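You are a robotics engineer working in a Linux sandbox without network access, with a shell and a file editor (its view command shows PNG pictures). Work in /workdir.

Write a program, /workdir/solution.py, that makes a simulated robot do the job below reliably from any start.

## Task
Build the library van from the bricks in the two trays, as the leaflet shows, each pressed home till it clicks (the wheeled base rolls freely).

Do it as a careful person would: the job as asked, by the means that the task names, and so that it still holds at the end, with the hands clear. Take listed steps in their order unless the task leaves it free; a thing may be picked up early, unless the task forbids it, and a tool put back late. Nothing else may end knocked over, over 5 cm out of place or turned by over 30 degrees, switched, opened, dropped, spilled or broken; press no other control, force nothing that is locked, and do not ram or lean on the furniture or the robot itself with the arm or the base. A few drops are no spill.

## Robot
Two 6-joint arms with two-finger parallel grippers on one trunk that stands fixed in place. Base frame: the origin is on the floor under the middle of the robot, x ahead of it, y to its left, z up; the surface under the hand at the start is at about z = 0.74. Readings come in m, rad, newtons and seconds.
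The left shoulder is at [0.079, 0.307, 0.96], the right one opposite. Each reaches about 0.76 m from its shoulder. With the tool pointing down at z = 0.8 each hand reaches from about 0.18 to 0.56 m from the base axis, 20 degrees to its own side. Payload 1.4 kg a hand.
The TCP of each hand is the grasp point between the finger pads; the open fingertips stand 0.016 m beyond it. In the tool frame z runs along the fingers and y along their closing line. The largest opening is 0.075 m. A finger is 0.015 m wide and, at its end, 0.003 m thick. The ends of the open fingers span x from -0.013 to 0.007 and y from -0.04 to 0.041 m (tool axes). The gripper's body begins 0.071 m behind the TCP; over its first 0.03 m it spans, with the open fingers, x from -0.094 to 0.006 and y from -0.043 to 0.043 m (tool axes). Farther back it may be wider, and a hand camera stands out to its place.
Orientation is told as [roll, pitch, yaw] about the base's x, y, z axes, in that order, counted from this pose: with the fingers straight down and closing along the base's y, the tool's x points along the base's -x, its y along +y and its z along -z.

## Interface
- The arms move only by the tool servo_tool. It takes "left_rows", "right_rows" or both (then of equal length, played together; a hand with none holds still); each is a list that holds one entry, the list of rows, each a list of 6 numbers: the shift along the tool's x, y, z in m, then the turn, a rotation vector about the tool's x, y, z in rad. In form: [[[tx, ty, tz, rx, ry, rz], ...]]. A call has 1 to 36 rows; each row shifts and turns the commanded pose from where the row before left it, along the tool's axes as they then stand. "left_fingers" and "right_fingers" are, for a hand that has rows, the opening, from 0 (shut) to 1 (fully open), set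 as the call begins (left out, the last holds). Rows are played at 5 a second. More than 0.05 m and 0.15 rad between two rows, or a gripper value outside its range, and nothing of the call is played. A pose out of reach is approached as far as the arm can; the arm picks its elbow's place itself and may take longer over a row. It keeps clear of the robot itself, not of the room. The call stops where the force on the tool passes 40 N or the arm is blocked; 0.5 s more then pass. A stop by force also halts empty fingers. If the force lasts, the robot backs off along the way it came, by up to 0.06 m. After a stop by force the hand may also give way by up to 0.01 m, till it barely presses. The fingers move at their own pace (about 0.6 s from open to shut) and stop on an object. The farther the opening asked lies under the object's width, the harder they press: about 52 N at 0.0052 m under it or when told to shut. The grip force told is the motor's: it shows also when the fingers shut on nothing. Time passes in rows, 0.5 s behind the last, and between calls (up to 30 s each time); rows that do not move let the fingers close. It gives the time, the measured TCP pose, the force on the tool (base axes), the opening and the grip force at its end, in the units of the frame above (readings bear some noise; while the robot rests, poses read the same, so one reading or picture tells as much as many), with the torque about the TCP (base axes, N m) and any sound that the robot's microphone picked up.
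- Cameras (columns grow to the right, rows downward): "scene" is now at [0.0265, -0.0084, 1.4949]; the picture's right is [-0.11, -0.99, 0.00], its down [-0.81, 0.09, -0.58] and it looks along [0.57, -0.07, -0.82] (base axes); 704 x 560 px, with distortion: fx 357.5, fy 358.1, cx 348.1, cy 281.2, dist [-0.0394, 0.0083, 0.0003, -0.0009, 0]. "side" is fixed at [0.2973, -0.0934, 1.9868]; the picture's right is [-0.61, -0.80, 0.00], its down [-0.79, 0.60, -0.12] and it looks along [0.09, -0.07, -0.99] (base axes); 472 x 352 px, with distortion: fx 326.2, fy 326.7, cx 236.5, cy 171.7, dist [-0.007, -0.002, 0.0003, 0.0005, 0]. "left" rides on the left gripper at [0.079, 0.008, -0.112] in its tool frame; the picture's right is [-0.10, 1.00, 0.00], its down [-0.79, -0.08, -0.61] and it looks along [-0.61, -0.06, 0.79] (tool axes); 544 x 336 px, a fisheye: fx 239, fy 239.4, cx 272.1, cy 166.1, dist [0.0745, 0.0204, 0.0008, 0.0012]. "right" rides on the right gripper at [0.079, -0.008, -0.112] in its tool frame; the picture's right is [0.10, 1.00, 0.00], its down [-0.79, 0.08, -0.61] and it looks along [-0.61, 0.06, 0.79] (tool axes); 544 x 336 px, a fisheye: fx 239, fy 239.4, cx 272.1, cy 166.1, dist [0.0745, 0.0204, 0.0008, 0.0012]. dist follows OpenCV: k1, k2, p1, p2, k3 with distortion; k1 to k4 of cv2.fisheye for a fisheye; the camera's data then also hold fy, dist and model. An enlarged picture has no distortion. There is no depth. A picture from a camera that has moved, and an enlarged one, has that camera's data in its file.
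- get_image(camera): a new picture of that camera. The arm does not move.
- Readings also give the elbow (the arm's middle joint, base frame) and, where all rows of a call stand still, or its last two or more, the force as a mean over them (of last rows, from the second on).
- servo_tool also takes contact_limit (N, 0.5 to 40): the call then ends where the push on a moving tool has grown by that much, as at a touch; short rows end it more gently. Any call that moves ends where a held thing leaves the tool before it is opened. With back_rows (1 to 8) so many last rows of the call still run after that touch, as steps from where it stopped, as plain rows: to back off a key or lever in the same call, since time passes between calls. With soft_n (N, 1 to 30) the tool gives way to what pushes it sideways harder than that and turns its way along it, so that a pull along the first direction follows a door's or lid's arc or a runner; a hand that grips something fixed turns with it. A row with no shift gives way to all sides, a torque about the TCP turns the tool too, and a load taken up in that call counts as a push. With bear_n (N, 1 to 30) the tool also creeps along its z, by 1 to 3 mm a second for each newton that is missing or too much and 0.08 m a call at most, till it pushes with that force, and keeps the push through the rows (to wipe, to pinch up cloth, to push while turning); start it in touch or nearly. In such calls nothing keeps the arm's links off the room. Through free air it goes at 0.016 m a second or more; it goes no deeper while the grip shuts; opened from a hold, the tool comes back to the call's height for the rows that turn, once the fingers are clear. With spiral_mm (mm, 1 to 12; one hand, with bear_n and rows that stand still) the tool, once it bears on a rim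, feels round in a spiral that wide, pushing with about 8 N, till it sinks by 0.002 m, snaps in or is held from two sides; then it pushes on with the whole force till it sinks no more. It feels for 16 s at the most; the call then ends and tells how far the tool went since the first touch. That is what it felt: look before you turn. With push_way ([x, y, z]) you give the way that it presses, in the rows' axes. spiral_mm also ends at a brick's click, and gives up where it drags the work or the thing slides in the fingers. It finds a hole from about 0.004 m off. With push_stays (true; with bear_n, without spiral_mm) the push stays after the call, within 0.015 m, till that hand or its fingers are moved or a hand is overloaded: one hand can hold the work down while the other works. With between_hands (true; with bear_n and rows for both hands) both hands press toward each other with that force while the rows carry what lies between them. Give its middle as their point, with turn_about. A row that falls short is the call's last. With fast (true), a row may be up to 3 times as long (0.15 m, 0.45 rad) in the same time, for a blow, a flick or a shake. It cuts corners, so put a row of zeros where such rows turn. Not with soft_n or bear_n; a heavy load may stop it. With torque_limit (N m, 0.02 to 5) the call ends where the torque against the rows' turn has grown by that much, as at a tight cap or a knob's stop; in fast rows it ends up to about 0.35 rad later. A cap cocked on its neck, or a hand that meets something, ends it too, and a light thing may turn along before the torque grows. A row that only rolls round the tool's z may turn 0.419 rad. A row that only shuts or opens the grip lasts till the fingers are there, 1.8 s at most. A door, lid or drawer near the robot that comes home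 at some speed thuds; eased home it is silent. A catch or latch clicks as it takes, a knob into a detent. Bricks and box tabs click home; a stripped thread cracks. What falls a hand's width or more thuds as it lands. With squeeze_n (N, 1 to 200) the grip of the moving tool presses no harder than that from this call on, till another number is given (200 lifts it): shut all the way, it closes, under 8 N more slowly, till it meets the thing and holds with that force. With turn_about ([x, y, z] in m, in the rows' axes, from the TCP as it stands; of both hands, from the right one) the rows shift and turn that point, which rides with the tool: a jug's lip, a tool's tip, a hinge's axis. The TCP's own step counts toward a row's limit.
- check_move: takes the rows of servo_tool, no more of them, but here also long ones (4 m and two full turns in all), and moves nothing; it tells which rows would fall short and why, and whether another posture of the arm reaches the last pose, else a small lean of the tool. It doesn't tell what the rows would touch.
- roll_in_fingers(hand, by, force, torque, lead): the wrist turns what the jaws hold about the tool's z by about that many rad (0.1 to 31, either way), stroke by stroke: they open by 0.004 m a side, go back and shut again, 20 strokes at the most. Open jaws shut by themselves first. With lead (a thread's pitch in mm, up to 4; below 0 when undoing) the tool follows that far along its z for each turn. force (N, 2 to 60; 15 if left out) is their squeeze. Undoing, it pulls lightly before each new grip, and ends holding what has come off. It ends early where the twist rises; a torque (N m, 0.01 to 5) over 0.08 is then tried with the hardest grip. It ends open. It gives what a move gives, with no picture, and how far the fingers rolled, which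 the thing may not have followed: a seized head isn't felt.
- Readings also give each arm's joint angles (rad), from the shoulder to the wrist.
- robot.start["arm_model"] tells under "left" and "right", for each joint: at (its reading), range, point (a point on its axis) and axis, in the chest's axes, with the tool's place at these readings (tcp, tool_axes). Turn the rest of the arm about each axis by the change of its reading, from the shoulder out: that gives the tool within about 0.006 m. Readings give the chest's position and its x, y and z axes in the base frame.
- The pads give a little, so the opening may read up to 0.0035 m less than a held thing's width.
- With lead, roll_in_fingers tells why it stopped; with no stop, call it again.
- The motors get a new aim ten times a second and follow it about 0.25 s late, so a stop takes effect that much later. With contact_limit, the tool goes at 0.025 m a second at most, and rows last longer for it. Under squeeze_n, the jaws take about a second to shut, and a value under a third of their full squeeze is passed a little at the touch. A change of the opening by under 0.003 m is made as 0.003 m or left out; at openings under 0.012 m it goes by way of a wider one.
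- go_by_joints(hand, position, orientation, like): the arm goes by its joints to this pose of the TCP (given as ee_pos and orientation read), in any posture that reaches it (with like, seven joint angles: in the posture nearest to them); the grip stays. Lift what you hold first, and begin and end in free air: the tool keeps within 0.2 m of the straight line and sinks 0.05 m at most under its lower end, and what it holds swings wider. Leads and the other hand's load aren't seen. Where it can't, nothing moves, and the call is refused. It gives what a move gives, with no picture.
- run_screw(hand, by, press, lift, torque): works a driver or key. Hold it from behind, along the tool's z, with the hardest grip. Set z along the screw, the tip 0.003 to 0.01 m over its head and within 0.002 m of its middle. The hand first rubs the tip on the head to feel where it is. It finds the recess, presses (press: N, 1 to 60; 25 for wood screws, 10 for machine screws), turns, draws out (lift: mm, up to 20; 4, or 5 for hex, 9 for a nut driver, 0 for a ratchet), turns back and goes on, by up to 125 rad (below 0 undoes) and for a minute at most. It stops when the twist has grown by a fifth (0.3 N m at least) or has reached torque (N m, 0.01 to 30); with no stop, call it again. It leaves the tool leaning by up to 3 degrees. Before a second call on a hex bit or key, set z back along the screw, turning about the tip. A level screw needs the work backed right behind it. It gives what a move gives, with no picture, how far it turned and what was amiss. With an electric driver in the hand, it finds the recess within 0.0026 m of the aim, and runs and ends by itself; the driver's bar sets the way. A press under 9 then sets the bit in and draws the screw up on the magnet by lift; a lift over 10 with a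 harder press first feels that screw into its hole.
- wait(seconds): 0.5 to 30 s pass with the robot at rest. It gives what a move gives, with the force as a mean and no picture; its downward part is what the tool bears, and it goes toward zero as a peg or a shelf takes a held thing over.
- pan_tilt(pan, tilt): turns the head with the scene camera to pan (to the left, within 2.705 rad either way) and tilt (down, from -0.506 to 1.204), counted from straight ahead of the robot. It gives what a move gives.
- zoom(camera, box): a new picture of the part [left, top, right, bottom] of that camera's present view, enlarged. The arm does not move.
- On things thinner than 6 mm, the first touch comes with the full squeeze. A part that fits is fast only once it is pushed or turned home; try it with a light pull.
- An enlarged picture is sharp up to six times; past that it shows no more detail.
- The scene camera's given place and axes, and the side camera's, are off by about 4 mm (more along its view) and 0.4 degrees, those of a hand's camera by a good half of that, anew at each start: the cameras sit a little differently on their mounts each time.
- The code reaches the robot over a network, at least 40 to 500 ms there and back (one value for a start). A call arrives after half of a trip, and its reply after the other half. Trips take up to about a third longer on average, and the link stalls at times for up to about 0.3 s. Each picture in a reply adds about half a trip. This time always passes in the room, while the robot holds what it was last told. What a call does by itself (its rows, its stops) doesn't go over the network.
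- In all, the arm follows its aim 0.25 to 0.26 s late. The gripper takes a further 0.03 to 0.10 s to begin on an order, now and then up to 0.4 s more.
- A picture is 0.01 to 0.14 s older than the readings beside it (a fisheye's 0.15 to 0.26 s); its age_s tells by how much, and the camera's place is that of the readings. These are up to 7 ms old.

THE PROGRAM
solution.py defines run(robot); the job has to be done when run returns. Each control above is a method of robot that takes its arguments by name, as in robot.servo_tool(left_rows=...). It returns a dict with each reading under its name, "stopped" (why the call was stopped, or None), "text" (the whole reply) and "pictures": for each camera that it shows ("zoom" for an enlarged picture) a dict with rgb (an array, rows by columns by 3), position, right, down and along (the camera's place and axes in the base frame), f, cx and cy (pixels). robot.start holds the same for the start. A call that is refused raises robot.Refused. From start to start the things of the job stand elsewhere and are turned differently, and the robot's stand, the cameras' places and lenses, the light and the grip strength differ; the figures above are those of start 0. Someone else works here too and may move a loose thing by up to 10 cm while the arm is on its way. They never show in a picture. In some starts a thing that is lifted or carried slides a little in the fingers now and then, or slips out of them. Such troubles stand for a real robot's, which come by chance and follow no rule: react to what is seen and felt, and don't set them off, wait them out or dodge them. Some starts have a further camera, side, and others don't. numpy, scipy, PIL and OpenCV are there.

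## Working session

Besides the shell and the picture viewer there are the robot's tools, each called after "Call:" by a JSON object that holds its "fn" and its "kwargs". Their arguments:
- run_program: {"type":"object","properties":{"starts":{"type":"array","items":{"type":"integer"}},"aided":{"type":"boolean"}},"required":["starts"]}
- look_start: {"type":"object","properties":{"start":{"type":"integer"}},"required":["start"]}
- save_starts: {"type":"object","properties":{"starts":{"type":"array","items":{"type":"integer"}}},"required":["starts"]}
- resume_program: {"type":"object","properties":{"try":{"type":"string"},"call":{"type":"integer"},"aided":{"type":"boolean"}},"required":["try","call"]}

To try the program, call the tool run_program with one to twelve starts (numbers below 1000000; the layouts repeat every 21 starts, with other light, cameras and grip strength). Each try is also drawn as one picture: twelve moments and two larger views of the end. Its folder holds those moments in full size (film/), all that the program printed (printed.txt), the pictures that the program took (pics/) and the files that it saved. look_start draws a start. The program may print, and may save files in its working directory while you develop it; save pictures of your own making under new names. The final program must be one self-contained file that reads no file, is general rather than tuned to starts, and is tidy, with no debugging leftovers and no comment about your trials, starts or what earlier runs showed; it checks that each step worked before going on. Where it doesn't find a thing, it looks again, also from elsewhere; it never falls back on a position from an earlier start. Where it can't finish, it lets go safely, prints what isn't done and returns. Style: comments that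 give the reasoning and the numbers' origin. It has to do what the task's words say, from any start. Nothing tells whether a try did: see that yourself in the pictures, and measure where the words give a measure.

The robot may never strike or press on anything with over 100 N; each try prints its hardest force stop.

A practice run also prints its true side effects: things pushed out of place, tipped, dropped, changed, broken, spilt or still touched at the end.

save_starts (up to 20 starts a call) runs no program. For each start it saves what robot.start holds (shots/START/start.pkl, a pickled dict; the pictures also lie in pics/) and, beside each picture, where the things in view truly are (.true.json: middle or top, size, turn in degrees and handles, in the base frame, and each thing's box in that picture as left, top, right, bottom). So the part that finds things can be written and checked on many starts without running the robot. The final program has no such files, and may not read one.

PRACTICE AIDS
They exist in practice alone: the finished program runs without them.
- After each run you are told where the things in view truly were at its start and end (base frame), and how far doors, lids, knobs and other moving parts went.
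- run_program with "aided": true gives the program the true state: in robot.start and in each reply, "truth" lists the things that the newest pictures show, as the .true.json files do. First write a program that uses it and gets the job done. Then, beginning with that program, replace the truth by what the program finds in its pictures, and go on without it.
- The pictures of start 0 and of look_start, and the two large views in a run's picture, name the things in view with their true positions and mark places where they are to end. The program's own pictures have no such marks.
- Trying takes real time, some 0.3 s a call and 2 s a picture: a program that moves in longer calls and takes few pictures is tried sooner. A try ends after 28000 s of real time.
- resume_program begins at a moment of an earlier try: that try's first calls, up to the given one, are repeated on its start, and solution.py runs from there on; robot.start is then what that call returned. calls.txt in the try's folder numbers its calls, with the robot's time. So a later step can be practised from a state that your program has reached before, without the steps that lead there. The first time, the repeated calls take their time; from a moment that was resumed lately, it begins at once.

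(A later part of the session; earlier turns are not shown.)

```bash
cd /workdir && cat src/40_arm.py src/45_hand.py
```

```text
# ---------------------------------------------------------------------------
# Arms
# ---------------------------------------------------------------------------

FINGERS_DOWN = np.diag([-1.0, 1.0, -1.0])
JOINTS = [0, 1, 3, 4, 5, 6]         # the third of the seven readings is no joint
SHOULDER, WRIST = 1, [3, 4, 5]      # among those six

# The joints' figures (rad) come from moving each one slowly to and fro.
PRE_SLIDING = 2.5e-3    # travel over which a joint's friction builds up
RUN_UP = 0.018          # travel after which it slides steadily, and so stops where it is meant to
BACKLASH = np.array([3.7, 1.5, 0.3, 0.8, 2.0, 1.5]) * 1e-3      # half the play of each gear
# N m per rad, from how far the command has to lead for a given force.
STIFFNESS = np.array([80.0, 80.0, 80.0, 10.0, 10.0, 10.0])
STILL = [0.0] * 6


class Trouble(Exception):
    """A step did not work out."""


class Linkage:
    """Forward and inverse kinematics from the robot's arm model."""

    def __init__(self, start, hand):
        model = start["arm_model"][hand]
        chest = np.array(start["chest position"]).round(2)
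        self.at = np.array(model["at"])[JOINTS]
        self.limits = np.array(model["range"])[JOINTS]
        self.points = np.array(model["point"])[JOINTS] + chest
        self.axes = np.array([unit(model["axis"][joint]) for joint in JOINTS])
        self.tool = axes_pose(model["tool_axes"], np.array(model["tcp"]) + chest)
        # The last two axes cross in the wrist point, which lies in the plane of
        # the three parallel joints.
        self.wrist = self.points[4] + self.axes[4] * (self.axes[4] @ (self.points[5] - self.points[4]))
        self.wrist_in_tool = apply(inverse(self.tool), self.wrist)
        self.outward = np.cross(self.axes[1], (0, 0, 1))
        self.upper = self.in_plane(self.points[2] - self.points[1])
        self.fore = self.in_plane(self.points[3] - self.points[2])
        self.straight = self.at[2] - np.angle(self.fore / self.upper)

    def in_plane(self, vector):
        """A vector of the arm's plane as a complex number whose angle grows with the joints'."""
        return vector[..., 2] + 1j * (vector @ self.outward)

    def chain(self, joints):
        """The tool's pose, and each joint's axis and a point on it."""
        frame, axes, points = np.eye(4), [], []
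        for axis, point, angle in zip(self.axes, self.points, joints - self.at):
            axes.append(frame[:3, :3] @ axis)
            points.append(apply(frame, point))
            rotation = turn(axis * angle)
            frame = frame @ pose(rotation, point - rotation @ point)
        return frame @ self.tool, np.array(axes), np.array(points)

    def forward(self, joints):
        return self.chain(joints)[0]

    def jacobian(self, joints, in_tool):
        """Speed of a point that rides on the tool (rows 0-2) and its turn (rows 3-5) per joint."""
        tool, axes, points = self.chain(joints)
        return np.vstack([np.cross(axes, apply(tool, in_tool) - points).T, axes.T])

    def solve(self, tools):
        """Joint angles (elbow up, unlimited) for one pose or many; too far ones get a straight elbow."""
        origin, pitch_axis, rotations = self.points[0], self.axes[1], tools[..., :3, :3]
        wrist = rotations @ self.wrist_in_tool + tools[..., :3, 3] - origin
        swing = wrap(np.arctan2(wrist[..., 1], wrist[..., 0]) - math.atan2(self.outward[1], self.outward[0]))
        back = turns((0, 0, 1), -swing)
        change = back @ rotations @ self.tool[:3, :3].T
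        roll_axis = change @ self.axes[5]
        sense = np.sign(np.cross(self.axes[4], self.axes[5]) @ pitch_axis)
        side = sense * (np.arcsin(np.clip(roll_axis @ pitch_axis, -1, 1)) - math.asin(self.axes[5] @ pitch_axis))
        sideways = turns(self.axes[4], side)
        pitch = np.angle(self.in_plane(roll_axis) / self.in_plane(sideways @ self.axes[5]))
        pitched = turns(pitch_axis, pitch)
        rolled = np.swapaxes(pitched @ sideways, -1, -2) @ change @ self.axes[4]
        roll = np.arctan2(rolled @ np.cross(self.axes[5], self.axes[4]), rolled @ self.axes[4])
        span = self.in_plane((back @ wrist[..., None])[..., 0] + origin - self.points[1]
                             + pitched @ (self.points[3] - self.wrist))
        upper, fore = abs(self.upper), abs(self.fore)
        bend = np.arccos(np.clip((abs(span) ** 2 - upper ** 2 - fore ** 2) / (2 * upper * fore), -1, 1))
        shoulder = np.angle(span / (upper + fore * np.exp(1j * bend)) / self.upper)
        elbow = self.straight + bend - self.at[2]
        joints = self.at + np.stack([swing * self.axes[0][2], shoulder, elbow,
                                     pitch - shoulder - elbow, side, roll], -1)
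        joints[..., [3, 5]] = wrap(joints[..., [3, 5]])
        return joints

    def slack(self, joints):
        """Distance (rad) from the nearest end of a joint's range or from the straight elbow."""
        ends = np.minimum(joints - self.limits[:, 0], self.limits[:, 1] - joints).min(-1)
        return np.minimum(ends, (joints[..., 2] - self.straight - 0.1) / 2)

    def reach(self, point):
        """Level distance from the shoulder's upright axis."""
        return np.linalg.norm((point - self.points[0])[..., :2], axis=-1)

    def dead_band(self, joints):
        """How far a command leads a sliding joint: its friction, which grows with its load, over its stiffness."""
        tool = self.forward(joints)
        slant = np.linalg.norm(tool[:2, 2])
        return np.array([8.5, 5.5 + 44 * self.reach(tool[:3, 3]), 13.5 + 4 * slant,
                         12.8 + 9 * slant, 13.4, 11.5]) * 1e-3


class Arm:
    """One arm, driven joint by joint with the joints' friction and play allowed for."""

    def __init__(self, robot, hand):
        self.robot, self.name = robot, hand
        self.link = Linkage(robot.start, hand)
        self.motors = np.array(robot.start[hand + "_joint angles"])[JOINTS]
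        self.play = np.zeros(6)             # motor minus link
        self.aim = self.motors              # the commanded joint angles, as far as they are known
        self.clicks = 0                     # a brick clicks as it latches, and pops if it comes loose again
        self.read(robot.start)

    @property
    def joints(self):
        return self.motors - self.play

    def read(self, reply):
        motors = np.array(reply[self.name + "_joint angles"])[JOINTS]
        self.play = np.clip(self.play + motors - self.motors, -BACKLASH, BACKLASH)
        self.motors, self.stopped = motors, reply.get("stopped")
        self.force = np.array(reply[self.name + "_contact_force"])
        self.opening = reply[self.name + "_grip_width"]
        heard = str(reply.get("heard"))
        self.clicks += heard.count("click") - heard.count("pop")
        if reply.get("heard"): note("HEARD", what=heard)

    def rows_to(self, aims):
        """Rows that lead the command through these joint angles."""
        rows, last = [], self.link.forward(self.aim)
        for aim in aims:
            step = twist_of(inverse(last) @ self.link.forward(aim))
            parts = math.ceil(max(np.linalg.norm(step[:3]) / 0.045, np.linalg.norm(step[3:]) / 0.135, 1e-6))
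            for part in range(1, parts + 1):
                tool = self.link.forward(self.aim + (aim - self.aim) * part / parts)
                rows.append([float(x) for x in twist_of(inverse(last) @ tool)])
                last = tool
            self.aim = np.array(aim)
        return rows

    def command(self, aims, fingers=None):
        """Play these commands. A stop leaves the command near the arm, and is a Trouble."""
        rows = self.rows_to(aims)
        options = {} if fingers is None else {self.name + "_fingers": float(np.clip(fingers / FULL_OPENING, 0, 1))}
        for first in range(0, len(rows), 36):
            reply = self.robot.servo_tool(**{self.name + "_rows": [rows[first:first + 36]]}, **options)
            self.read(reply)
            if self.stopped:
                self.aim = self.motors
                note("STOPPED", why=self.stopped, text=reply["text"][:300])
                raise Trouble(f"the {self.name} arm was stopped: {self.stopped}")

    def set_fingers(self, opening):
        self.command([self.aim] * 4, opening)

    def follow(self, path, fingers=None, free=True):
        """Go through these joint angles, each command ahead by the joint's play and dead band.

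        At the end the commands fall back into the middle of their bands, where the joints stay put.
        """
        joints, play, lead = self.joints, self.play, self.aim - self.motors
        aims, run = [], np.zeros(6)
        for point in path:
            step, band = point - joints, self.link.dead_band(point)
            lead = np.clip(lead + step / PRE_SLIDING * band, -band, band)
            play = np.clip(play + step / PRE_SLIDING * 2 * BACKLASH, -BACKLASH, BACKLASH)
            run = np.where(step * run < 0, 0, run) + step
            joints = point
            aims.append(point + play + lead)
        self.command(aims + [aims[-1]] * 2 + [joints + play], fingers)
        # Where a joint slid freely, its rest tells where the command truly was.
        slid = np.abs(run) > 0.7 * RUN_UP
        self.play = np.where(slid, play, self.play)
        miss = self.motors - (joints + play)
        if free:
            self.aim = self.aim + slid * miss * np.clip(np.abs(miss) / 0.016, 0.25, 1)

    def settle(self, goal, ways, fingers=None):
        """Bring joints to the goal with a run-up in the given ways (+1 or -1; 0 stays as it is)."""
        start = self.joints
        goal = np.where(ways == 0, start, goal)
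        back = goal - ways * np.maximum(RUN_UP, (goal - start) * ways)
        self.follow(joint_path(start, back) + [back] + list(np.linspace(back, goal, 5)[1:]), fingers)


def eased(count):
    """Shares of a way that starts and ends slowly."""
    return (1 - np.cos(np.linspace(0, math.pi, count + 1)[1:])) / 2


def joint_path(start, *stations):
    path = []
    for goal in stations:
        path += [start + (goal - start) * t for t in eased(int(np.abs(goal - start).max() / 0.1) + 2)]
        start = goal
    return path


class Hand(Arm):
    """An arm with its camera, which teaches it where it truly is.

    The errors are: offset and gain of each joint's reading, a shift and a turn of
    the whole arm, and a shift and a turn of the tool against the last joint.
    """

    ERROR_SPREAD = np.r_[[0.04] * 6, 0.01, 0.02, 0.02, 0.02, 0.01, 0.005,
                         0.015, 0.008, 0.008, 0.01, 0.02, 0.01, [0.001] * 3, [0.004] * 3]
    USUAL = np.array([0, 0.8, 1.3, 1.0, 1.57, 0])       # where the gains have no effect
    UNEXPLAINED = np.r_[[0.8 * MM] * 3, [0.3 * DEG] * 3]    # what this model leaves over in a look

    def __init__(self, robot, hand):
        super().__init__(robot, hand)
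        self.lens = robot.start["pictures"][hand]
        self.mount = inverse(self.link.forward(self.joints)) @ camera_pose(self.lens)
        self.sightings = []
        self.set_errors(np.zeros(24))
        self.held = self.hold = None        # the part in the fingers and its pose in the tool's axes

    def set_errors(self, errors):
        self.errors = errors
        self.offsets, self.gains = errors[:6], errors[6:12]
        self.footing = shift(*self.link.points[0]) @ pose_of(errors[12:18]) @ shift(*-self.link.points[0])
        self.flange = pose_of(errors[18:])

    def true_joints(self, joints):
        return joints + self.offsets + self.gains * (joints - self.USUAL)

    def tool_at(self, joints):
        return self.footing @ self.link.forward(self.true_joints(joints)) @ self.flange

    @property
    def tool(self):
        return self.tool_at(self.joints)

    def joints_for(self, tools):
        """Joint readings that put the tool at this pose, or at each of these."""
        true = self.link.solve(inverse(self.footing) @ tools @ inverse(self.flange))
        return (true - self.offsets + self.gains * self.USUAL) / (1 + self.gains)

    def slack(self, tools):
        return self.link.slack(self.joints_for(tools))

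    def learn(self, seen, expected, vagueness, key):
        """Take in that a thing standing level near `expected` was seen at `seen`.

        vagueness: how far its x, y and yaw may be from the expected ones.
        Sightings with the same key are of one thing that has not moved.
        """
        self.sightings = self.sightings[-39:] + [(self.joints, inverse(self.tool) @ seen, expected, vagueness, key)]
        things = {}
        for *_, vagueness, key in self.sightings:
            things.setdefault(key, (24 + 3 * len(things), vagueness))
        spread = np.concatenate([self.ERROR_SPREAD] + [vagueness for _, vagueness in things.values()])
        values = np.r_[self.errors, np.zeros(3 * len(things))]
        for step in range(3):
            normal, pull = np.diag(spread ** -2.0), -values / spread ** 2
            for joints, in_tool, expected, _, key in self.sightings:
                first = things[key][0]
                tool, axes, points = self.link.chain(self.true_joints(joints))
                tool = self.footing @ tool @ self.flange
                found, (x, y, yaw) = tool @ in_tool, values[first:first + 3]
                truth = shift(x, y) @ expected @ spin(z=yaw)
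                miss = np.r_[found[:3, 3] - truth[:3, 3], turn_vector(found[:3, :3] @ truth[:3, :3].T)]
                rates = np.zeros((6, len(values)))
                rates[:, :6] = np.vstack([np.cross(axes, found[:3, 3] - apply(self.footing, points)).T, axes.T])
                rates[:, 6:12] = rates[:, :6] * (joints - self.USUAL)
                for column, frame in ((12, shift(*self.link.points[0])), (18, tool)):
                    rates[:3, column:column + 3] = rates[3:, column + 3:column + 6] = frame[:3, :3]
                    rates[:3, column + 3:column + 6] = np.cross(frame[:3, :3].T, found[:3, 3] - frame[:3, 3]).T
                rates[[0, 1, 5], [first, first + 1, first + 2]] = -1
                weights = self.UNEXPLAINED ** -2.0
                if step:    # a sighting that fits badly counts for less
                    weights = weights / (1 + (miss ** 2 @ weights) / 25)
                normal += rates.T @ (rates * weights[:, None])
                pull -= rates.T @ (weights * miss)
            values = values + np.linalg.solve(normal, pull)
            self.set_errors(values[:24])
        return self.tool @ self.sightings[-1][1]

    def look(self, points, margin=0.0):
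        """An enlarged picture that shows these points with a margin (m) around them."""
        camera = self.tool @ self.mount
        local = apply(inverse(camera), points)
        pixels = lens_pixels(self.lens, local)
        size = np.array(self.lens["rgb"].shape[1::-1])
        # 46 pixels make the sixfold enlargement, past which there is no more detail.
        half = np.ptp(pixels, axis=0).max() / 2 + margin * self.lens["f"] / np.linalg.norm(local.mean(0))
        half = np.clip(half, 46, 120)
        middle = np.clip((pixels.min(0) + pixels.max(0)) / 2, half, size - half)
        box = [int(x) for x in np.r_[middle - half, middle + half]]
        return Picture(self.robot.zoom(camera=self.name, box=box)["pictures"]["zoom"], camera)

    def finger_screens(self):
        return make_fingers(self.opening).solids.moved(self.tool)

    def find_own_fingers(self):
        """Correct the camera's place on its mount by where it sees the open fingers."""
        fingers = make_fingers(self.opening)
        picture = self.look(apply(self.tool, fingers.edges[:, :3]), 5 * MM)
        guess = search(picture, fingers, [self.tool], 5 * MM)[0][1]
        fit = refine(picture, fingers, guess, [3 * MM] * 3 + [0.003] * 3, 2 * MM, prior=self.tool)
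        if fit.score > 0.2:
            self.mount = inverse(fit.frame) @ picture.camera
        return fit

    def glide(self, tool, step=0.008, **options):
        """Go there in a straight line."""
        start = self.tool
        way, rotation = tool[:3, 3] - start[:3, 3], turn_vector(tool[:3, :3] @ start[:3, :3].T)
        count = int(max(np.linalg.norm(way) / step, np.linalg.norm(rotation) / 0.08)) + 2
        path = self.joints_for(np.array([pose(turn(rotation * t) @ start[:3, :3], start[:3, 3] + way * t)
                                         for t in eased(count)]))
        if self.link.slack(path[-1]) < -0.02:
            raise Trouble(f"the {self.name} arm does not reach that far")
        self.follow(path, **options)

    def poise(self, tool, bound_for, fingers=None):
        """Settle at a pose, each joint coming from the side that it will go on from."""
        goal = self.joints_for(tool)
        if self.link.slack(goal) < 0:
            raise Trouble(f"the {self.name} arm does not reach that far")
        ways = np.where(self.joints_for(bound_for) > goal, 1, -1)
        self.settle(goal, ways, fingers)

    def touch(self, point, drop):
        """Lower a point that rides on the tool by the shoulder alone, so that it ends with a light push."""
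        aim = self.aim.copy()
        lever = -self.link.jacobian(self.true_joints(self.joints), point)[2, SHOULDER]
        aim[SHOULDER] = self.motors[SHOULDER] + drop / lever + self.link.dead_band(self.joints)[SHOULDER] + 0.006
        self.command(list(np.linspace(self.aim, aim, 8)[1:]) + [aim])

    def presses(self, point, forces):
        """Push straight down with that point, by each of these forces in turn."""
        touching = self.aim.copy()
        per_newton = -self.link.jacobian(self.true_joints(self.joints), point)[2] / STIFFNESS
        for force in forces:
            pushing = touching + force * per_newton
            self.command(list(np.linspace(self.aim, pushing, 5)[1:]) + [pushing] * 4)
            note("  press", n=force, force=self.force)
            yield force

    def relax(self):
        """Take the push away. The joints spring back as it goes, so this takes two rounds."""
        for share in (0.8, 1):
            self.command(list(np.linspace(self.aim, self.aim + share * (self.motors - self.aim), 5)[1:]))
```

```bash
cd /workdir && cat src/50_plan.py src/60_work.py
```

```text
# ---------------------------------------------------------------------------
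# Grips and free ways
# ---------------------------------------------------------------------------

def finger_points():
    sections = finger_sections(0, 1)
    return np.unique(np.vstack([face_points((a[i - 1], a[i], b[i], b[i - 1]), spacing * MM)
                                for a, b, spacing in zip(sections, sections[1:], (3.5, 5, 10, 14))
                                for i in range(4)]).round(5), axis=0)


FINGER_POINTS = finger_points()
HOUSING_POINTS = np.vstack([box_points(box, 0.016) for box in HOUSING])


def gripper_points(opening):
    finger = FINGER_POINTS + (0, opening / 2, 0)
    return np.vstack([finger, finger * (1, -1, 1), HOUSING_POINTS])


class Obstacles:
    """What the gripper must not touch, apart from the level it stands over."""

    def __init__(self, solids):
        self.solids = solids
        self.lows = np.array([hull.min(0) for hull in solids.hulls]).reshape(-1, 3)
        self.highs = np.array([hull.max(0) for hull in solids.hulls]).reshape(-1, 3)

    def distance(self, points, far=0.03):
        """Each point's distance from the nearest obstacle, up to `far`."""
        nearest = np.full(len(points), far)
        for index in np.flatnonzero(((self.lows < points.max(0) + far) & (self.highs > points.min(0) - far)).all(1)):
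            planes = self.solids.planes[index]
            nearest = np.minimum(nearest, (planes[:, :3] @ points.T + planes[:, 3:]).max(0))
        return nearest

    def room(self, tool, opening, level=TABLE):
        """The gripper's clearance. Its far end counts as nearer: a slight tilt moves that most."""
        local = gripper_points(opening)
        points = apply(tool, local)
        allowance = np.clip(-local[:, 2], 0, 0.08) * 0.05
        above = np.where(local[:, 2] < 0, points[:, 2] - level, np.inf)
        return float((np.minimum(self.distance(points), above) - allowance).min())


def pointing(yaw, tilt=0.0, lean=0.0):
    """The tool's axes. At yaw 0 it closes along y and has its camera toward -x;
    tilt swings the fingers toward +x, lean toward +y."""
    return turn((0, 0, yaw)) @ turn((lean, 0, 0)) @ turn((0, -tilt, 0)) @ FINGERS_DOWN


def squared(hold, shape):
    """A part's pose in the tool's axes once the pads have pressed it flat and into their middle."""
    axis = np.abs(hold[1, :3]).argmax()
    rotation = turn_onto(hold[:3, axis] * np.sign(hold[1, axis]), (0, 1, 0))
    pivot = np.array([0, 0, FINGERTIP - 5 * MM])
    hold = shift(*pivot) @ pose(rotation) @ shift(*-pivot) @ hold
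    return shift(y=-apply(hold, shape.middle)[1]) @ hold


class Grip:
    """A way to take a part: the tool's pose in the part's frame, and the width between the pads."""

    def __init__(self, tool, width, cost):
        self.tool, self.width, self.cost = tool, width, cost


@functools.lru_cache(maxsize=None)
def grips_for(kind, tilts=(0, 15, -15, 25, 35, 45), leans=(0, 10, -10, 18, -18), skews=(0, 15, -15),
              offsets=(0, 8, -8, 16, -16)):
    """Grips on two opposite upright faces, the cheapest first (angles in degrees, offsets in mm)."""
    shape = SHAPES[kind]
    body = np.vstack(shape.bodies.hulls[:1] if kind == "base" else shape.bodies.hulls)
    size, sloped, grips = np.ptp(body, axis=0), kind.startswith("slope"), []
    for quarter in range(0, 360, 15 if kind == "round 1x1" else 90):
        length, width = size[:2] if quarter % 180 == 0 else size[1::-1]
        by_toe = sloped and quarter % 180 > 0
        top = TOE_HEIGHT if by_toe else body[:, 2].max()
        face = turn((0, 0, quarter * DEG))
        for tilt, lean, skew, offset in itertools.product(tilts, leans, skews, offsets):
            cost = abs(tilt) / 30 + abs(lean) / 5 + abs(skew) / 7 + abs(offset) / 15 + 2 * by_toe
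            tilt, lean, skew, offset = tilt * DEG, lean * DEG, skew * DEG, offset * MM
            span = width / math.cos(skew) + min(length, 0.025) * abs(math.tan(skew))
            span = span * math.cos(lean) + min(size[2], 0.015) * abs(math.sin(lean))
            if span > 0.0665 or abs(offset) > max(0, length / 2 - 4.5 * MM - 4 * MM * sloped):
                continue
            # The tips go 11 mm down a brick's faces, which keeps them 4 mm over the studs
            # that it is set among; beside a plate they go down to what it lies on.
            lowest = FINGER_FRONT * abs(math.sin(tilt)) + (span / 2 + 8 * MM) * abs(math.sin(lean))
            depth = (18 if kind.startswith("window") else 13 if kind == "base" else 11) * MM
            rise = width / 2 * abs(math.tan(lean))      # of the upper finger over the middle
            height = max(lowest, top - depth - rise)
            if top - height - rise * math.cos(lean) < (6 if lean else 2) * MM:
                continue
            # The pad's middle lies behind the tip, and a little away from the camera.
            under = min(top - height, depth)
            tip = (offset + under * (0.5 * math.tan(tilt) - 0.08),
                   (top - height - min(size[2], under) / 2) * math.tan(lean), height)
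            tip = face @ tip - (4 * MM * (sloped and not by_toe), 0, 0)
            axes = pointing(quarter * DEG + skew, tilt, lean)
            grips.append(Grip(pose(axes, tip) @ shift(z=-FINGERTIP), span, cost))
    return sorted(grips, key=lambda grip: grip.cost)


def upright_grips(kind):
    return grips_for(kind, (0,), (0,), (0,), (0, 2.5, -2.5, 8, -8))


# ---------------------------------------------------------------------------
# Handling single parts
# ---------------------------------------------------------------------------

PARKED = np.array([-0.5, -0.1, 1.62, 1.3, 1.57, 0])     # either arm; clear of the head's view
FIRST_LOOK, LAST_LOOK = 0.055, 0.026    # how far behind its grip the tool stands when it looks
LEAST_ROOM = 2.5 * MM                   # beside a finger: the arm stops within about 1.5 mm


class Bench:
    """The table with what is on it, and the two hands that work there."""

    def __init__(self, robot):
        self.robot = robot
        self.hands = [Hand(robot, name) for name in ("left", "right")]
        self.furniture, self.van, self.parts, self.mounted = None, None, [], []

    def obstacles(self, *ignored, loose=True):
        solids = self.furniture.solids
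        for part in self.parts:
            if part not in ignored and (loose or part is self.van):
                solids += (part.shape.solids if part is self.van else part.shape.box).moved(part.frame)
        return Obstacles(solids)

    @staticmethod
    def raised(hand, joints, height):
        """Joint angles that hold the tool as these do, but at least that high and, if need be, nearer."""
        tool = hand.tool_at(joints)
        inward = (hand.link.points[0] - tool[:3, 3]) * (1, 1, 0)
        tool = shift(z=max(0, TABLE + height - tool[2, 3])) @ tool
        lifted = hand.joints_for(np.array([shift(*inward * share) @ tool for share in np.arange(0, 0.5, 0.03)]))
        reached = hand.link.slack(lifted) > 0.01
        return lifted[reached.argmax()] if reached.any() else joints - (0, 2 * height, 0, 0, 0, 0)

    @staticmethod
    def way_room(hand, path, obstacles):
        room, load = np.inf, box_points(hand.held.shape.box.hulls[0], 0.008) if hand.held else None
        for joints in path:
            tool = hand.tool_at(joints)
            room = min(room, obstacles.room(tool, hand.opening if hand.held else FULL_OPENING),
                       tool[2, 3] - FINGERTIP - TABLE)
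            if hand.held:
                points = apply(tool @ hand.hold, load)
                room = min(room, obstacles.distance(points).min(), points[:, 2].min() - TABLE)
        return room

    def travel(self, hand, goal, fingers=None):
        """Go to these joint angles by the lowest of a few ways that keeps clear."""
        for other in self.hands:
            if other is not hand and np.abs(goal - PARKED).max() > 0.05:
                self.park(other)
        start, obstacles = hand.joints, self.obstacles(hand.held)
        enough = min(0.018, 0.8 * self.way_room(hand, [start, goal], obstacles))
        routes = [[]] + [[self.raised(hand, start, height), self.raised(hand, goal, height)]
                         for height in (0.09, 0.12, 0.16, 0.2)]
        routes.append([routes[-1][0], np.r_[(start[0] + goal[0]) / 2, PARKED[1:5], (start[5] + goal[5]) / 2],
                       routes[-1][1]])
        ways = []
        for stations in routes:
            path = joint_path(start, *stations, goal)
            fine = np.linspace(np.array([start] + path[:-1]), np.array(path), 3)[1:].reshape(-1, 6)
            ways.append((self.way_room(hand, fine, obstacles), path))
            if ways[-1][0] >= enough:
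                break
        room, path = max(ways, key=lambda way: way[0])
        note("travel", hand=hand.name, route=len(ways), room=room * 1e3)
        hand.follow(path, fingers)

    def park(self, hand):
        if np.abs(hand.joints - PARKED).max() > 0.05:
            if self.furniture is None:
                hand.follow(joint_path(hand.joints, PARKED))
            else:
                self.travel(hand, PARKED)

    def screens(self, hand, target):
        """All that may hide the target from the hand's camera."""
        solids = hand.finger_screens()
        for part in self.parts:
            if part not in (target, hand.held) and np.linalg.norm(part.middle - target.middle) < 0.13:
                solids += part.shape.bodies.moved(part.frame)
        if hand.held:
            solids += hand.held.shape.solids.moved(hand.tool @ hand.hold)
        return solids

    def locate(self, hand, part, reach):
        """Find a part near its last place in a close-up, and note where it is."""
        rough = len(hand.sightings) < 2     # the hand's errors are still unknown
        reach = max(reach, 0.025 * rough)
        picture = hand.look(apply(part.frame, part.shape.corners), reach)
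        screens = self.screens(hand, part)
        guesses = [shift(z=dz) @ turned(part.frame, yaw * DEG)
                   for yaw in ((-8, -4, 0, 4, 8) if reach > 8 * MM else (0,))
                   for dz in ((-0.01, 0, 0.01) if rough else (-0.003, 0, 0.003))]
        spread = [0.01] * 3 + [0.1] * 3 if rough else lying_spread(part.frame, 0.005, 0.005, 0.02, 0.1)
        fits = [refine(picture, part.shape, guess, spread, 3 * MM, screens)
                for _, guess in search(picture, part.shape, guesses, reach, screens)[:4]]
        fit = max(fits, key=lambda fit: fit.score, default=Fit(part.frame))
        fit = refine(picture, part.shape, fit.frame, spread, 1.2 * MM, screens)
        note("locate", hand=hand.name, part=str(part), score=fit.score, miss=inverse(part.frame) @ fit.frame,
             picture=picture, shapes=[(part.shape, fit.frame)], screens=screens)
        if fit.score < (0.18 if part is self.van else 0.25):
            raise Trouble(f"the {part} is not where it was")
        if part.seen_as is None:
            part.seen_as = (self.furniture.settled(part.shape, part.frame), (5 * MM, 5 * MM, 1.0), object())
        part.frame = hand.learn(fit.frame, *part.seen_as)

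    @staticmethod
    def opening_for(tool, width, obstacles):
        """The opening that leaves the fingers most room on both sides, and that room."""
        best = (-1, 0)
        for gap in (7 * MM, 4.5 * MM, 3 * MM):
            opening = min(FULL_OPENING, width + 2 * gap)
            room = obstacles.room(tool, opening)
            if room > 0:
                room = min(room, *(obstacles.room(tool @ shift(z=-back), opening) for back in (0.02, 0.045)))
            best = max(best, (min(room, (opening - width) / 2), opening))
            if room > gap:
                break
        return best[::-1]

    def pick(self, hand, part, grip):
        note("PICK", hand=hand.name, part=str(part), cost=grip.cost, reach=float(hand.link.reach(part.middle)))
        self.travel(hand, hand.joints_for(part.frame @ grip.tool @ shift(z=-FIRST_LOOK)), FULL_OPENING)
        self.locate(hand, part, 0.015)
        opening, room = self.opening_for(part.frame @ grip.tool, grip.width, self.obstacles(part))
        for attempt in range(6):
            tool = part.frame @ grip.tool
            hand.poise(tool @ shift(z=-LAST_LOOK), tool, opening)
            self.locate(hand, part, 5 * MM)
            miss = twist_of(inverse(part.frame @ grip.tool) @ hand.tool)
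            note("  above", miss=pose_of(miss), room=room * 1e3)
            if np.abs(miss[:2]).max() < (1.2 + 0.3 * attempt) * MM:
                break
        # Down along the tool, with the joints that have no part in that left alone.
        tool = part.frame @ grip.tool
        low = apply(grip.tool, (0, 0, FINGERTIP))[2] < 3 * MM
        hand.glide(hand.tool @ shift(z=MM * low - miss[2]), step=0.006, free=not low)
        for attempt in range(4):
            miss = (inverse(tool) @ hand.tool)[:3, 3]
            note("  at grip", miss=inverse(tool) @ hand.tool, force=hand.force)
            if (np.abs(miss) < np.array([3, 4, 2.5]) * MM + 0.7 * attempt * MM).all():
                break
            hand.glide(tool, step=0.002, free=not low)
        else:
            raise Trouble(f"the {hand.name} hand does not get to the {part}")
        hand.set_fingers(0)
        note("  shut", miss=inverse(tool) @ hand.tool, force=hand.force, opening=hand.opening)
        hold, part.seen_as = inverse(hand.tool) @ part.frame, None
        hand.held, hand.hold = part, squared(hold, part.shape)
        if hand.opening < 8 * MM:
            raise Trouble(f"the fingers missed the {part}")
        up = shift(z=0.03) @ hand.tool
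        hand.glide(up if hand.slack(up) > 0.01 else hand.tool @ shift(z=-0.04))
        self.check_hold(hand, hold)

    def check_hold(self, hand, *other_holds):
        """See how the part sits in the fingers. Between the pads it can only slide and tip."""
        part, tool = hand.held, hand.tool
        picture = hand.look(apply(tool @ hand.hold, part.shape.corners), 8 * MM)
        screens, middle = hand.finger_screens(), apply(hand.hold, part.shape.middle)
        sight = unit((middle - hand.mount[:3, 3]) * (1, 0, 1))
        tipped = [shift(*middle + sight * depth * MM) @ spin(y=tip * DEG) @ shift(*-middle) @ hand.hold
                  for depth in (-10, -5, 0, 5, 10) for tip in (-20, -10, 0, 10, 20)]
        guesses = [tool @ hold for hold in (hand.hold, *other_holds)]
        guesses += [match for _, match in search(picture, part.shape, list(tool @ tipped), 0.012, screens,
                                                 lying=False)[:4]]
        spread = [0.004] * 3 + [0.06] * 3
        fit = max((refine(picture, part.shape, guess, spread, 3 * MM, screens) for guess in guesses),
                  key=lambda fit: fit.score)
        fit = refine(picture, part.shape, fit.frame, spread, 1.2 * MM, screens)
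        note("hold", score=fit.score, miss=inverse(tool @ hand.hold) @ fit.frame, picture=picture, opening=hand.opening,
             shapes=[(part.shape, fit.frame)], screens=screens, hold=hand.hold, keep=(part.kind, hand.tool))
        if fit.score < 0.2:
            raise Trouble(f"the {part} does not sit in the fingers as it should")
        hand.hold = inverse(tool) @ fit.frame

    def put_down(self, hand, frame):
        part = hand.held
        note("PUT", hand=hand.name, part=str(part), at=frame)
        tool = frame @ inverse(hand.hold)
        above = shift(z=0.025) @ tool
        self.travel(hand, hand.joints_for(above if hand.slack(above) > 0 else tool @ shift(z=-0.035)))
        self.check_hold(hand)
        tool = frame @ inverse(hand.hold)
        # The aim lies 3 mm under the surface, as the height is only known that well.
        hand.glide(shift(z=-3 * MM) @ tool, step=0.005, free=False)
        note("  down", miss=inverse(tool) @ hand.tool, force=hand.force)
        part.frame = self.furniture.settled(part.shape, hand.tool @ hand.hold)
        self.let_go(hand, self.opening_for(hand.tool, hand.opening, self.obstacles(part))[0])
        self.locate(hand, part, 9 * MM)

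    @staticmethod
    def let_go(hand, opening):
        hand.held = None
        hand.set_fingers(opening)
        hand.glide(hand.tool @ shift(z=-0.045))
```

```bash
cd /workdir && cat src/70_fetch.py src/90_run.py
```

```text
# ---------------------------------------------------------------------------
# Moving parts to where they are needed
# ---------------------------------------------------------------------------

HANDY_REACH = 0.35      # from its shoulder, an arm is steadiest about here
# Half length and width of the patch kept free for the van: room to roll, and for the fingers.
SITE = np.array([0.105, 0.07])


def ease(hand, tools):
    """Slack (rad) left at these poses and on the way back from them; under 0 they won't do."""
    return np.minimum(hand.slack(tools) - 0.06, hand.slack(tools @ shift(z=-FIRST_LOOK)) - 0.02)


class Porter(Bench):
    """Plans which hand takes a part by which grip, and where it sets it down."""

    def __init__(self, robot):
        super().__init__(robot)
        self.builder = None     # the hand that mounts the parts
        self.site = None        # where the van is to stand

    def ways_to_take(self, part, hands, grips, obstacles):
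        """(cost, hand, grip) of the ways that are in reach and have room, the best first."""
        tools = part.frame @ np.array([grip.tool for grip in grips])
        ways = [(grip.cost + 0.06 / (slack + 0.04), hand, grip)
                for hand in hands for grip, slack in zip(grips, ease(hand, tools)) if slack > 0]
        for cost, hand, grip in sorted(ways, key=lambda way: way[0])[:250]:
            room = self.opening_for(part.frame @ grip.tool, grip.width, obstacles)[1]
            if room > LEAST_ROOM:
                yield cost + max(0, 1 - room / (5 * MM)) * 3, hand, grip

    def on_site(self, points, margin=0.0):
        return (np.abs(apply(inverse(self.site), points)[..., :2]) < SITE + margin).all(-1)

    def free_places(self, part, obstacles, shunned=None):
        """Upright poses on the table or in a tray with room around them, and what each costs."""
        spots = np.array([(x, y, TABLE + 9 * MM) for x in np.arange(self.furniture.front + 0.035, 0.6, 0.015)
                          for y in np.arange(-0.42, 0.421, 0.015)])
        radius = np.linalg.norm(part.shape.corners[:, :2], axis=1).max()
        spare = np.minimum(obstacles.distance(spots, 0.08), spots[:, 0] - self.furniture.front - 0.01) - radius
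        fit = (spare > 5 * MM) & ~self.on_site(spots, radius - 3 * MM)
        if shunned is not None:
            fit &= np.linalg.norm(spots[:, None, :2] - shunned[:, :2], axis=2).min(1) > 0.06 + radius
        spots, spare = spots[fit], spare[fit]
        costs = (np.abs(self.builder.link.reach(spots) - HANDY_REACH) / 0.07) ** 2 - np.minimum(spare, 0.025) / 0.012
        costs += np.linalg.norm(spots - part.middle, axis=1) / 0.4
        yaws = np.array([spin(z=yaw * DEG) for yaw in range(0, 360, 15)])
        places = np.array([shift(x, y, self.furniture.level((x, y))) for x, y, _ in spots]).reshape(-1, 1, 4, 4) @ yaws
        return places.reshape(-1, 4, 4), np.repeat(costs, len(yaws))

    def places_for_builder(self, part, grips, obstacles):
        """The free places from which the builder reaches the part with one of these grips."""
        places, costs = self.free_places(part, obstacles)
        slack = np.max([ease(self.builder, places @ grip.tool) for grip in grips[:8]], 0)
        fit = slack > 0.02
        return places[fit], costs[fit] + 0.06 / (slack[fit] + 0.02)

    def plan_carry(self, part, ways, places, costs, obstacles, grips_after=None):
        """The best (hand, grip, place) that has room at the place, also for one of the grips after."""
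        plans = []
        for cost, hand, grip in ways:
            tool = inverse(squared(inverse(grip.tool), part.shape))
            slack = ease(hand, places @ tool)
            totals = np.where(slack > 0, cost + costs + 0.03 / (np.abs(slack) + 0.02), np.inf)
            plans += [(totals[i], hand, grip, places[i], tool) for i in np.argsort(totals)[:25] if slack[i] > 0]
        for _, hand, grip, place, tool in sorted(plans, key=lambda plan: plan[0])[:150]:
            if self.opening_for(place @ tool, grip.width, obstacles)[1] < LEAST_ROOM + MM:
                continue
            there = Part(part.colour, part.kind, place)
            if grips_after is None or any(self.ways_to_take(there, [self.builder], grips_after, obstacles)):
                return hand, grip, place
        return None

    def some_ways(self, part, obstacles):
        """A choice of ways to take a part, with each hand that can."""
        return [way for hand in self.hands
                for way in itertools.islice(self.ways_to_take(part, [hand], grips_for(part.kind), obstacles), 30)]

    def carry(self, part, plan):
        hand, grip, place = plan
        self.pick(hand, part, grip)
        if hand.slack(place @ inverse(hand.hold)) > 0.02:
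            self.put_down(hand, place)
        else:
            self.set_aside(hand)

    def set_aside(self, hand, grips_after=None):
        """Set the held part down wherever its hold allows, best where the builder can take it anew."""
        part, obstacles = hand.held, self.obstacles(hand.held)
        way = [(0, hand, Grip(inverse(hand.hold), hand.opening, 0))]
        plan = grips_after and self.plan_carry(part, way, *self.places_for_builder(part, grips_after, obstacles),
                                               obstacles, grips_after)
        plan = plan or self.plan_carry(part, way, *self.free_places(part, obstacles), obstacles)
        if not plan:
            raise Trouble(f"there is no room to set the {part} down")
        self.put_down(hand, plan[2])

    def in_the_way(self, part, tools, width):
        """The other loose parts that the gripper would come near at these poses."""
        return [other for other in self.parts if other not in (part, self.van)
                and any(self.opening_for(tool, width, Obstacles(other.shape.box.moved(other.frame)))[1]
                        < LEAST_ROOM + 1.5 * MM for tool in tools)]

    def clear_away(self, part, shunned, depth=0):
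        """Move a part to some place that is off the site and away from these points."""
        obstacles = self.obstacles(part)
        plan = self.plan_carry(part, self.some_ways(part, obstacles),
                               *self.free_places(part, obstacles, shunned), obstacles)
        if plan:
            return self.carry(part, plan)
        if depth < 2:
            for _, _, grip in self.some_ways(part, self.obstacles(part, loose=False))[:1]:
                for other in self.in_the_way(part, [part.frame @ grip.tool], grip.width)[:1]:
                    return self.clear_away(other, np.vstack([shunned, part.middle]), depth + 1)
        raise Trouble(f"the {part} cannot be moved out of the way")

    def bring(self, part, targets, grips_after=None):
        """One move that gets a part to one of its targets, or makes that easier.

        targets(obstacles) gives places and their costs.
        """
        obstacles = self.obstacles(part)
        ways = self.some_ways(part, obstacles)
        plan = self.plan_carry(part, ways, *targets(obstacles), obstacles, grips_after)
        if plan:
            return self.carry(part, plan)
        # Would it work without the other loose parts? Then one of them has to go.
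        fixed = self.obstacles(part, loose=False)
        plan = self.plan_carry(part, self.some_ways(part, fixed), *targets(fixed), fixed, grips_after)
        if plan:
            _, grip, place = plan
            near = [other for other in self.parts if other not in (part, self.van)
                    and np.linalg.norm((other.frame - place)[:2, 3]) < 0.1]
            near.sort(key=lambda other: np.linalg.norm((other.frame - place)[:2, 3]))
            for other in (near if ways else self.in_the_way(part, [part.frame @ grip.tool], grip.width))[:1]:
                return self.clear_away(other, np.array([part.middle, place[:3, 3]]))
        # Else halfway: to where a hand can take it from straight above.
        plan = self.plan_carry(part, ways, *self.free_places(part, obstacles, part.middle[None]), obstacles)
        if plan:
            return self.carry(part, plan)
        raise Trouble(f"no hand can take the {part}")

    def choose_site(self):
        """Pick the builder and the van's place.

        The van stands across that arm's reach. The arm comes down on an arc, and
        so pushes sideways on the wheels, where they do not roll.
        """
        furniture, fixed, sites = self.furniture, Obstacles(self.furniture.solids), []
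        loose = np.array([part.middle for part in self.parts if part is not self.van]).reshape(-1, 3)
        outline = box_points(box_corners((-0.08, -0.047, 5 * MM), (0.08, 0.047, 6 * MM)), 0.01)
        for hand, x, y in itertools.product(self.hands, np.arange(0.28, 0.52, 0.01), np.arange(-0.2, 0.201, 0.01)):
            shoulder = hand.link.points[0]
            reach = hand.link.reach(np.array([x, y, 0]))
            self.site = flat(x, y, TABLE, math.atan2(y - shoulder[1], x - shoulder[0]) + math.pi / 2)
            points = apply(self.site, outline)
            if (not 0.3 < reach < 0.47 or furniture.level((x, y)) > TABLE
                    or points[:, 0].min() < furniture.front + 0.02 or fixed.distance(points).min() < 5 * MM):
                continue
            # Parts on the site or out of this hand's reach cost a move each, and
            # the middle is needed for handing parts over.
            moves = self.on_site(loose, 0.015).sum() + 0.5 * (hand.link.reach(loose) > 0.48).sum()
            cost = ((reach - HANDY_REACH) / 0.04) ** 2 + 0.6 * moves - y * np.sign(shoulder[1]) / 0.03
            sites.append((cost, hand, self.site))
        if not sites:
            raise Trouble("there is no room for the van")
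        _, self.builder, self.site = min(sites, key=lambda site: site[0])
        note("SITE", hand=self.builder.name, site=self.site, reach=float(self.builder.link.reach(self.site[:3, 3])))

    def van_stands_well(self):
        miss = inverse(self.site) @ self.van.frame
        return abs(miss[0, 3]) < 0.03 and abs(miss[1, 3]) < 0.02 and abs(miss[1, 0]) < math.sin(9 * DEG)

    def prepare_site(self):
        """One move toward having the van alone on its site; False if it is there already."""
        for part in sorted(self.parts, key=lambda part: np.linalg.norm(part.middle - self.site[:3, 3])):
            if part is not self.van and self.on_site(apply(part.frame, part.shape.corners), -8 * MM).any():
                self.clear_away(part, self.site[None, :3, 3])
                return True
        if self.van_stands_well():
            return False
        self.bring(self.van, lambda _: (np.array([self.site, self.site @ spin(z=math.pi)]), np.zeros(2)))
        return True


# ---------------------------------------------------------------------------
# The job
# ---------------------------------------------------------------------------

class Job(Builder):
    """Follows the leaflet, and starts over from what it sees whenever a step goes wrong."""

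    def open_slots(self):
        """What is still to be mounted, in order: from the rear, and from the builder's side.

        So each part has its neighbours on one side or in one corner only.
        """
        side = 0 if self.builder is None else apply(inverse(self.van.frame), self.builder.link.points[0])[1]
        return [slot for step in LEAFLET for slot in sorted(step, key=lambda slot: (slot.u, -side * slot.v))
                if slot not in self.mounted]

    def survey(self):
        """Find the van and all loose parts with the scene camera."""
        for hand in self.hands:
            self.park(hand)
        self.robot.pan_tilt(pan=0, tilt=1.0)
        if self.furniture is None:
            self.furniture = Furniture(self.robot.get_image(camera="scene")["pictures"]["scene"])
        tiles = [self.robot.zoom(camera="scene", box=[x, y, x + 190, y + 151])["pictures"]["zoom"]
                 for x in (20, 180, 340, 500) for y in (150, 270)]
        view = Overview(Picture(stitch(tiles)), self.furniture)
        vans = view.find([Part("black", "base", shape=self.van and self.van.shape)])
        if not vans:
            raise Trouble("the van is not to be seen")
        self.van = vans[0]
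        self.parts = vans + view.find([Part(slot.colour, slot.kind) for slot in self.open_slots()])
        note("SURVEY", found=len(self.parts), wanted=len(self.open_slots()) + 1, picture=view.picture,
             shapes=[(part.shape, part.frame) for part in self.parts])

    def recover(self):
        """Get the hands empty and clear of the table."""
        for hand in self.hands:
            if hand.held and hand.opening > 8 * MM:
                hand.glide(shift(z=0.02) @ hand.tool)
                self.set_aside(hand)
            elif hand.tool[2, 3] < TABLE + 0.15:
                self.let_go(hand, min(FULL_OPENING, hand.opening + 0.01))
            hand.held = None

    def step(self):
        if not self.prepare_site():
            self.advance(self.open_slots()[0])

    def work(self):
        troubles, moves, known = 0, 0, self.van is not None
        while self.open_slots() and troubles < 4 and moves < 14:
            checkpoint(self)
            mounted, moves = len(self.mounted), moves + 1
            try:
                if not known:
                    self.recover()
                    self.survey()
                    known = True
                if self.builder is None:
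                    for hand in self.hands:
                        hand.find_own_fingers()
                    self.choose_site()
                self.step()
            except Trouble as trouble:
                note("TROUBLE", what=str(trouble))
                troubles, known = troubles + 1, False
            if len(self.mounted) > mounted:
                troubles = moves = 0
        for hand in self.hands:
            self.park(hand)
        for slot in self.open_slots():
            print(f"Not done: the {slot}.")


def run(robot):
    Job(robot).work()
```

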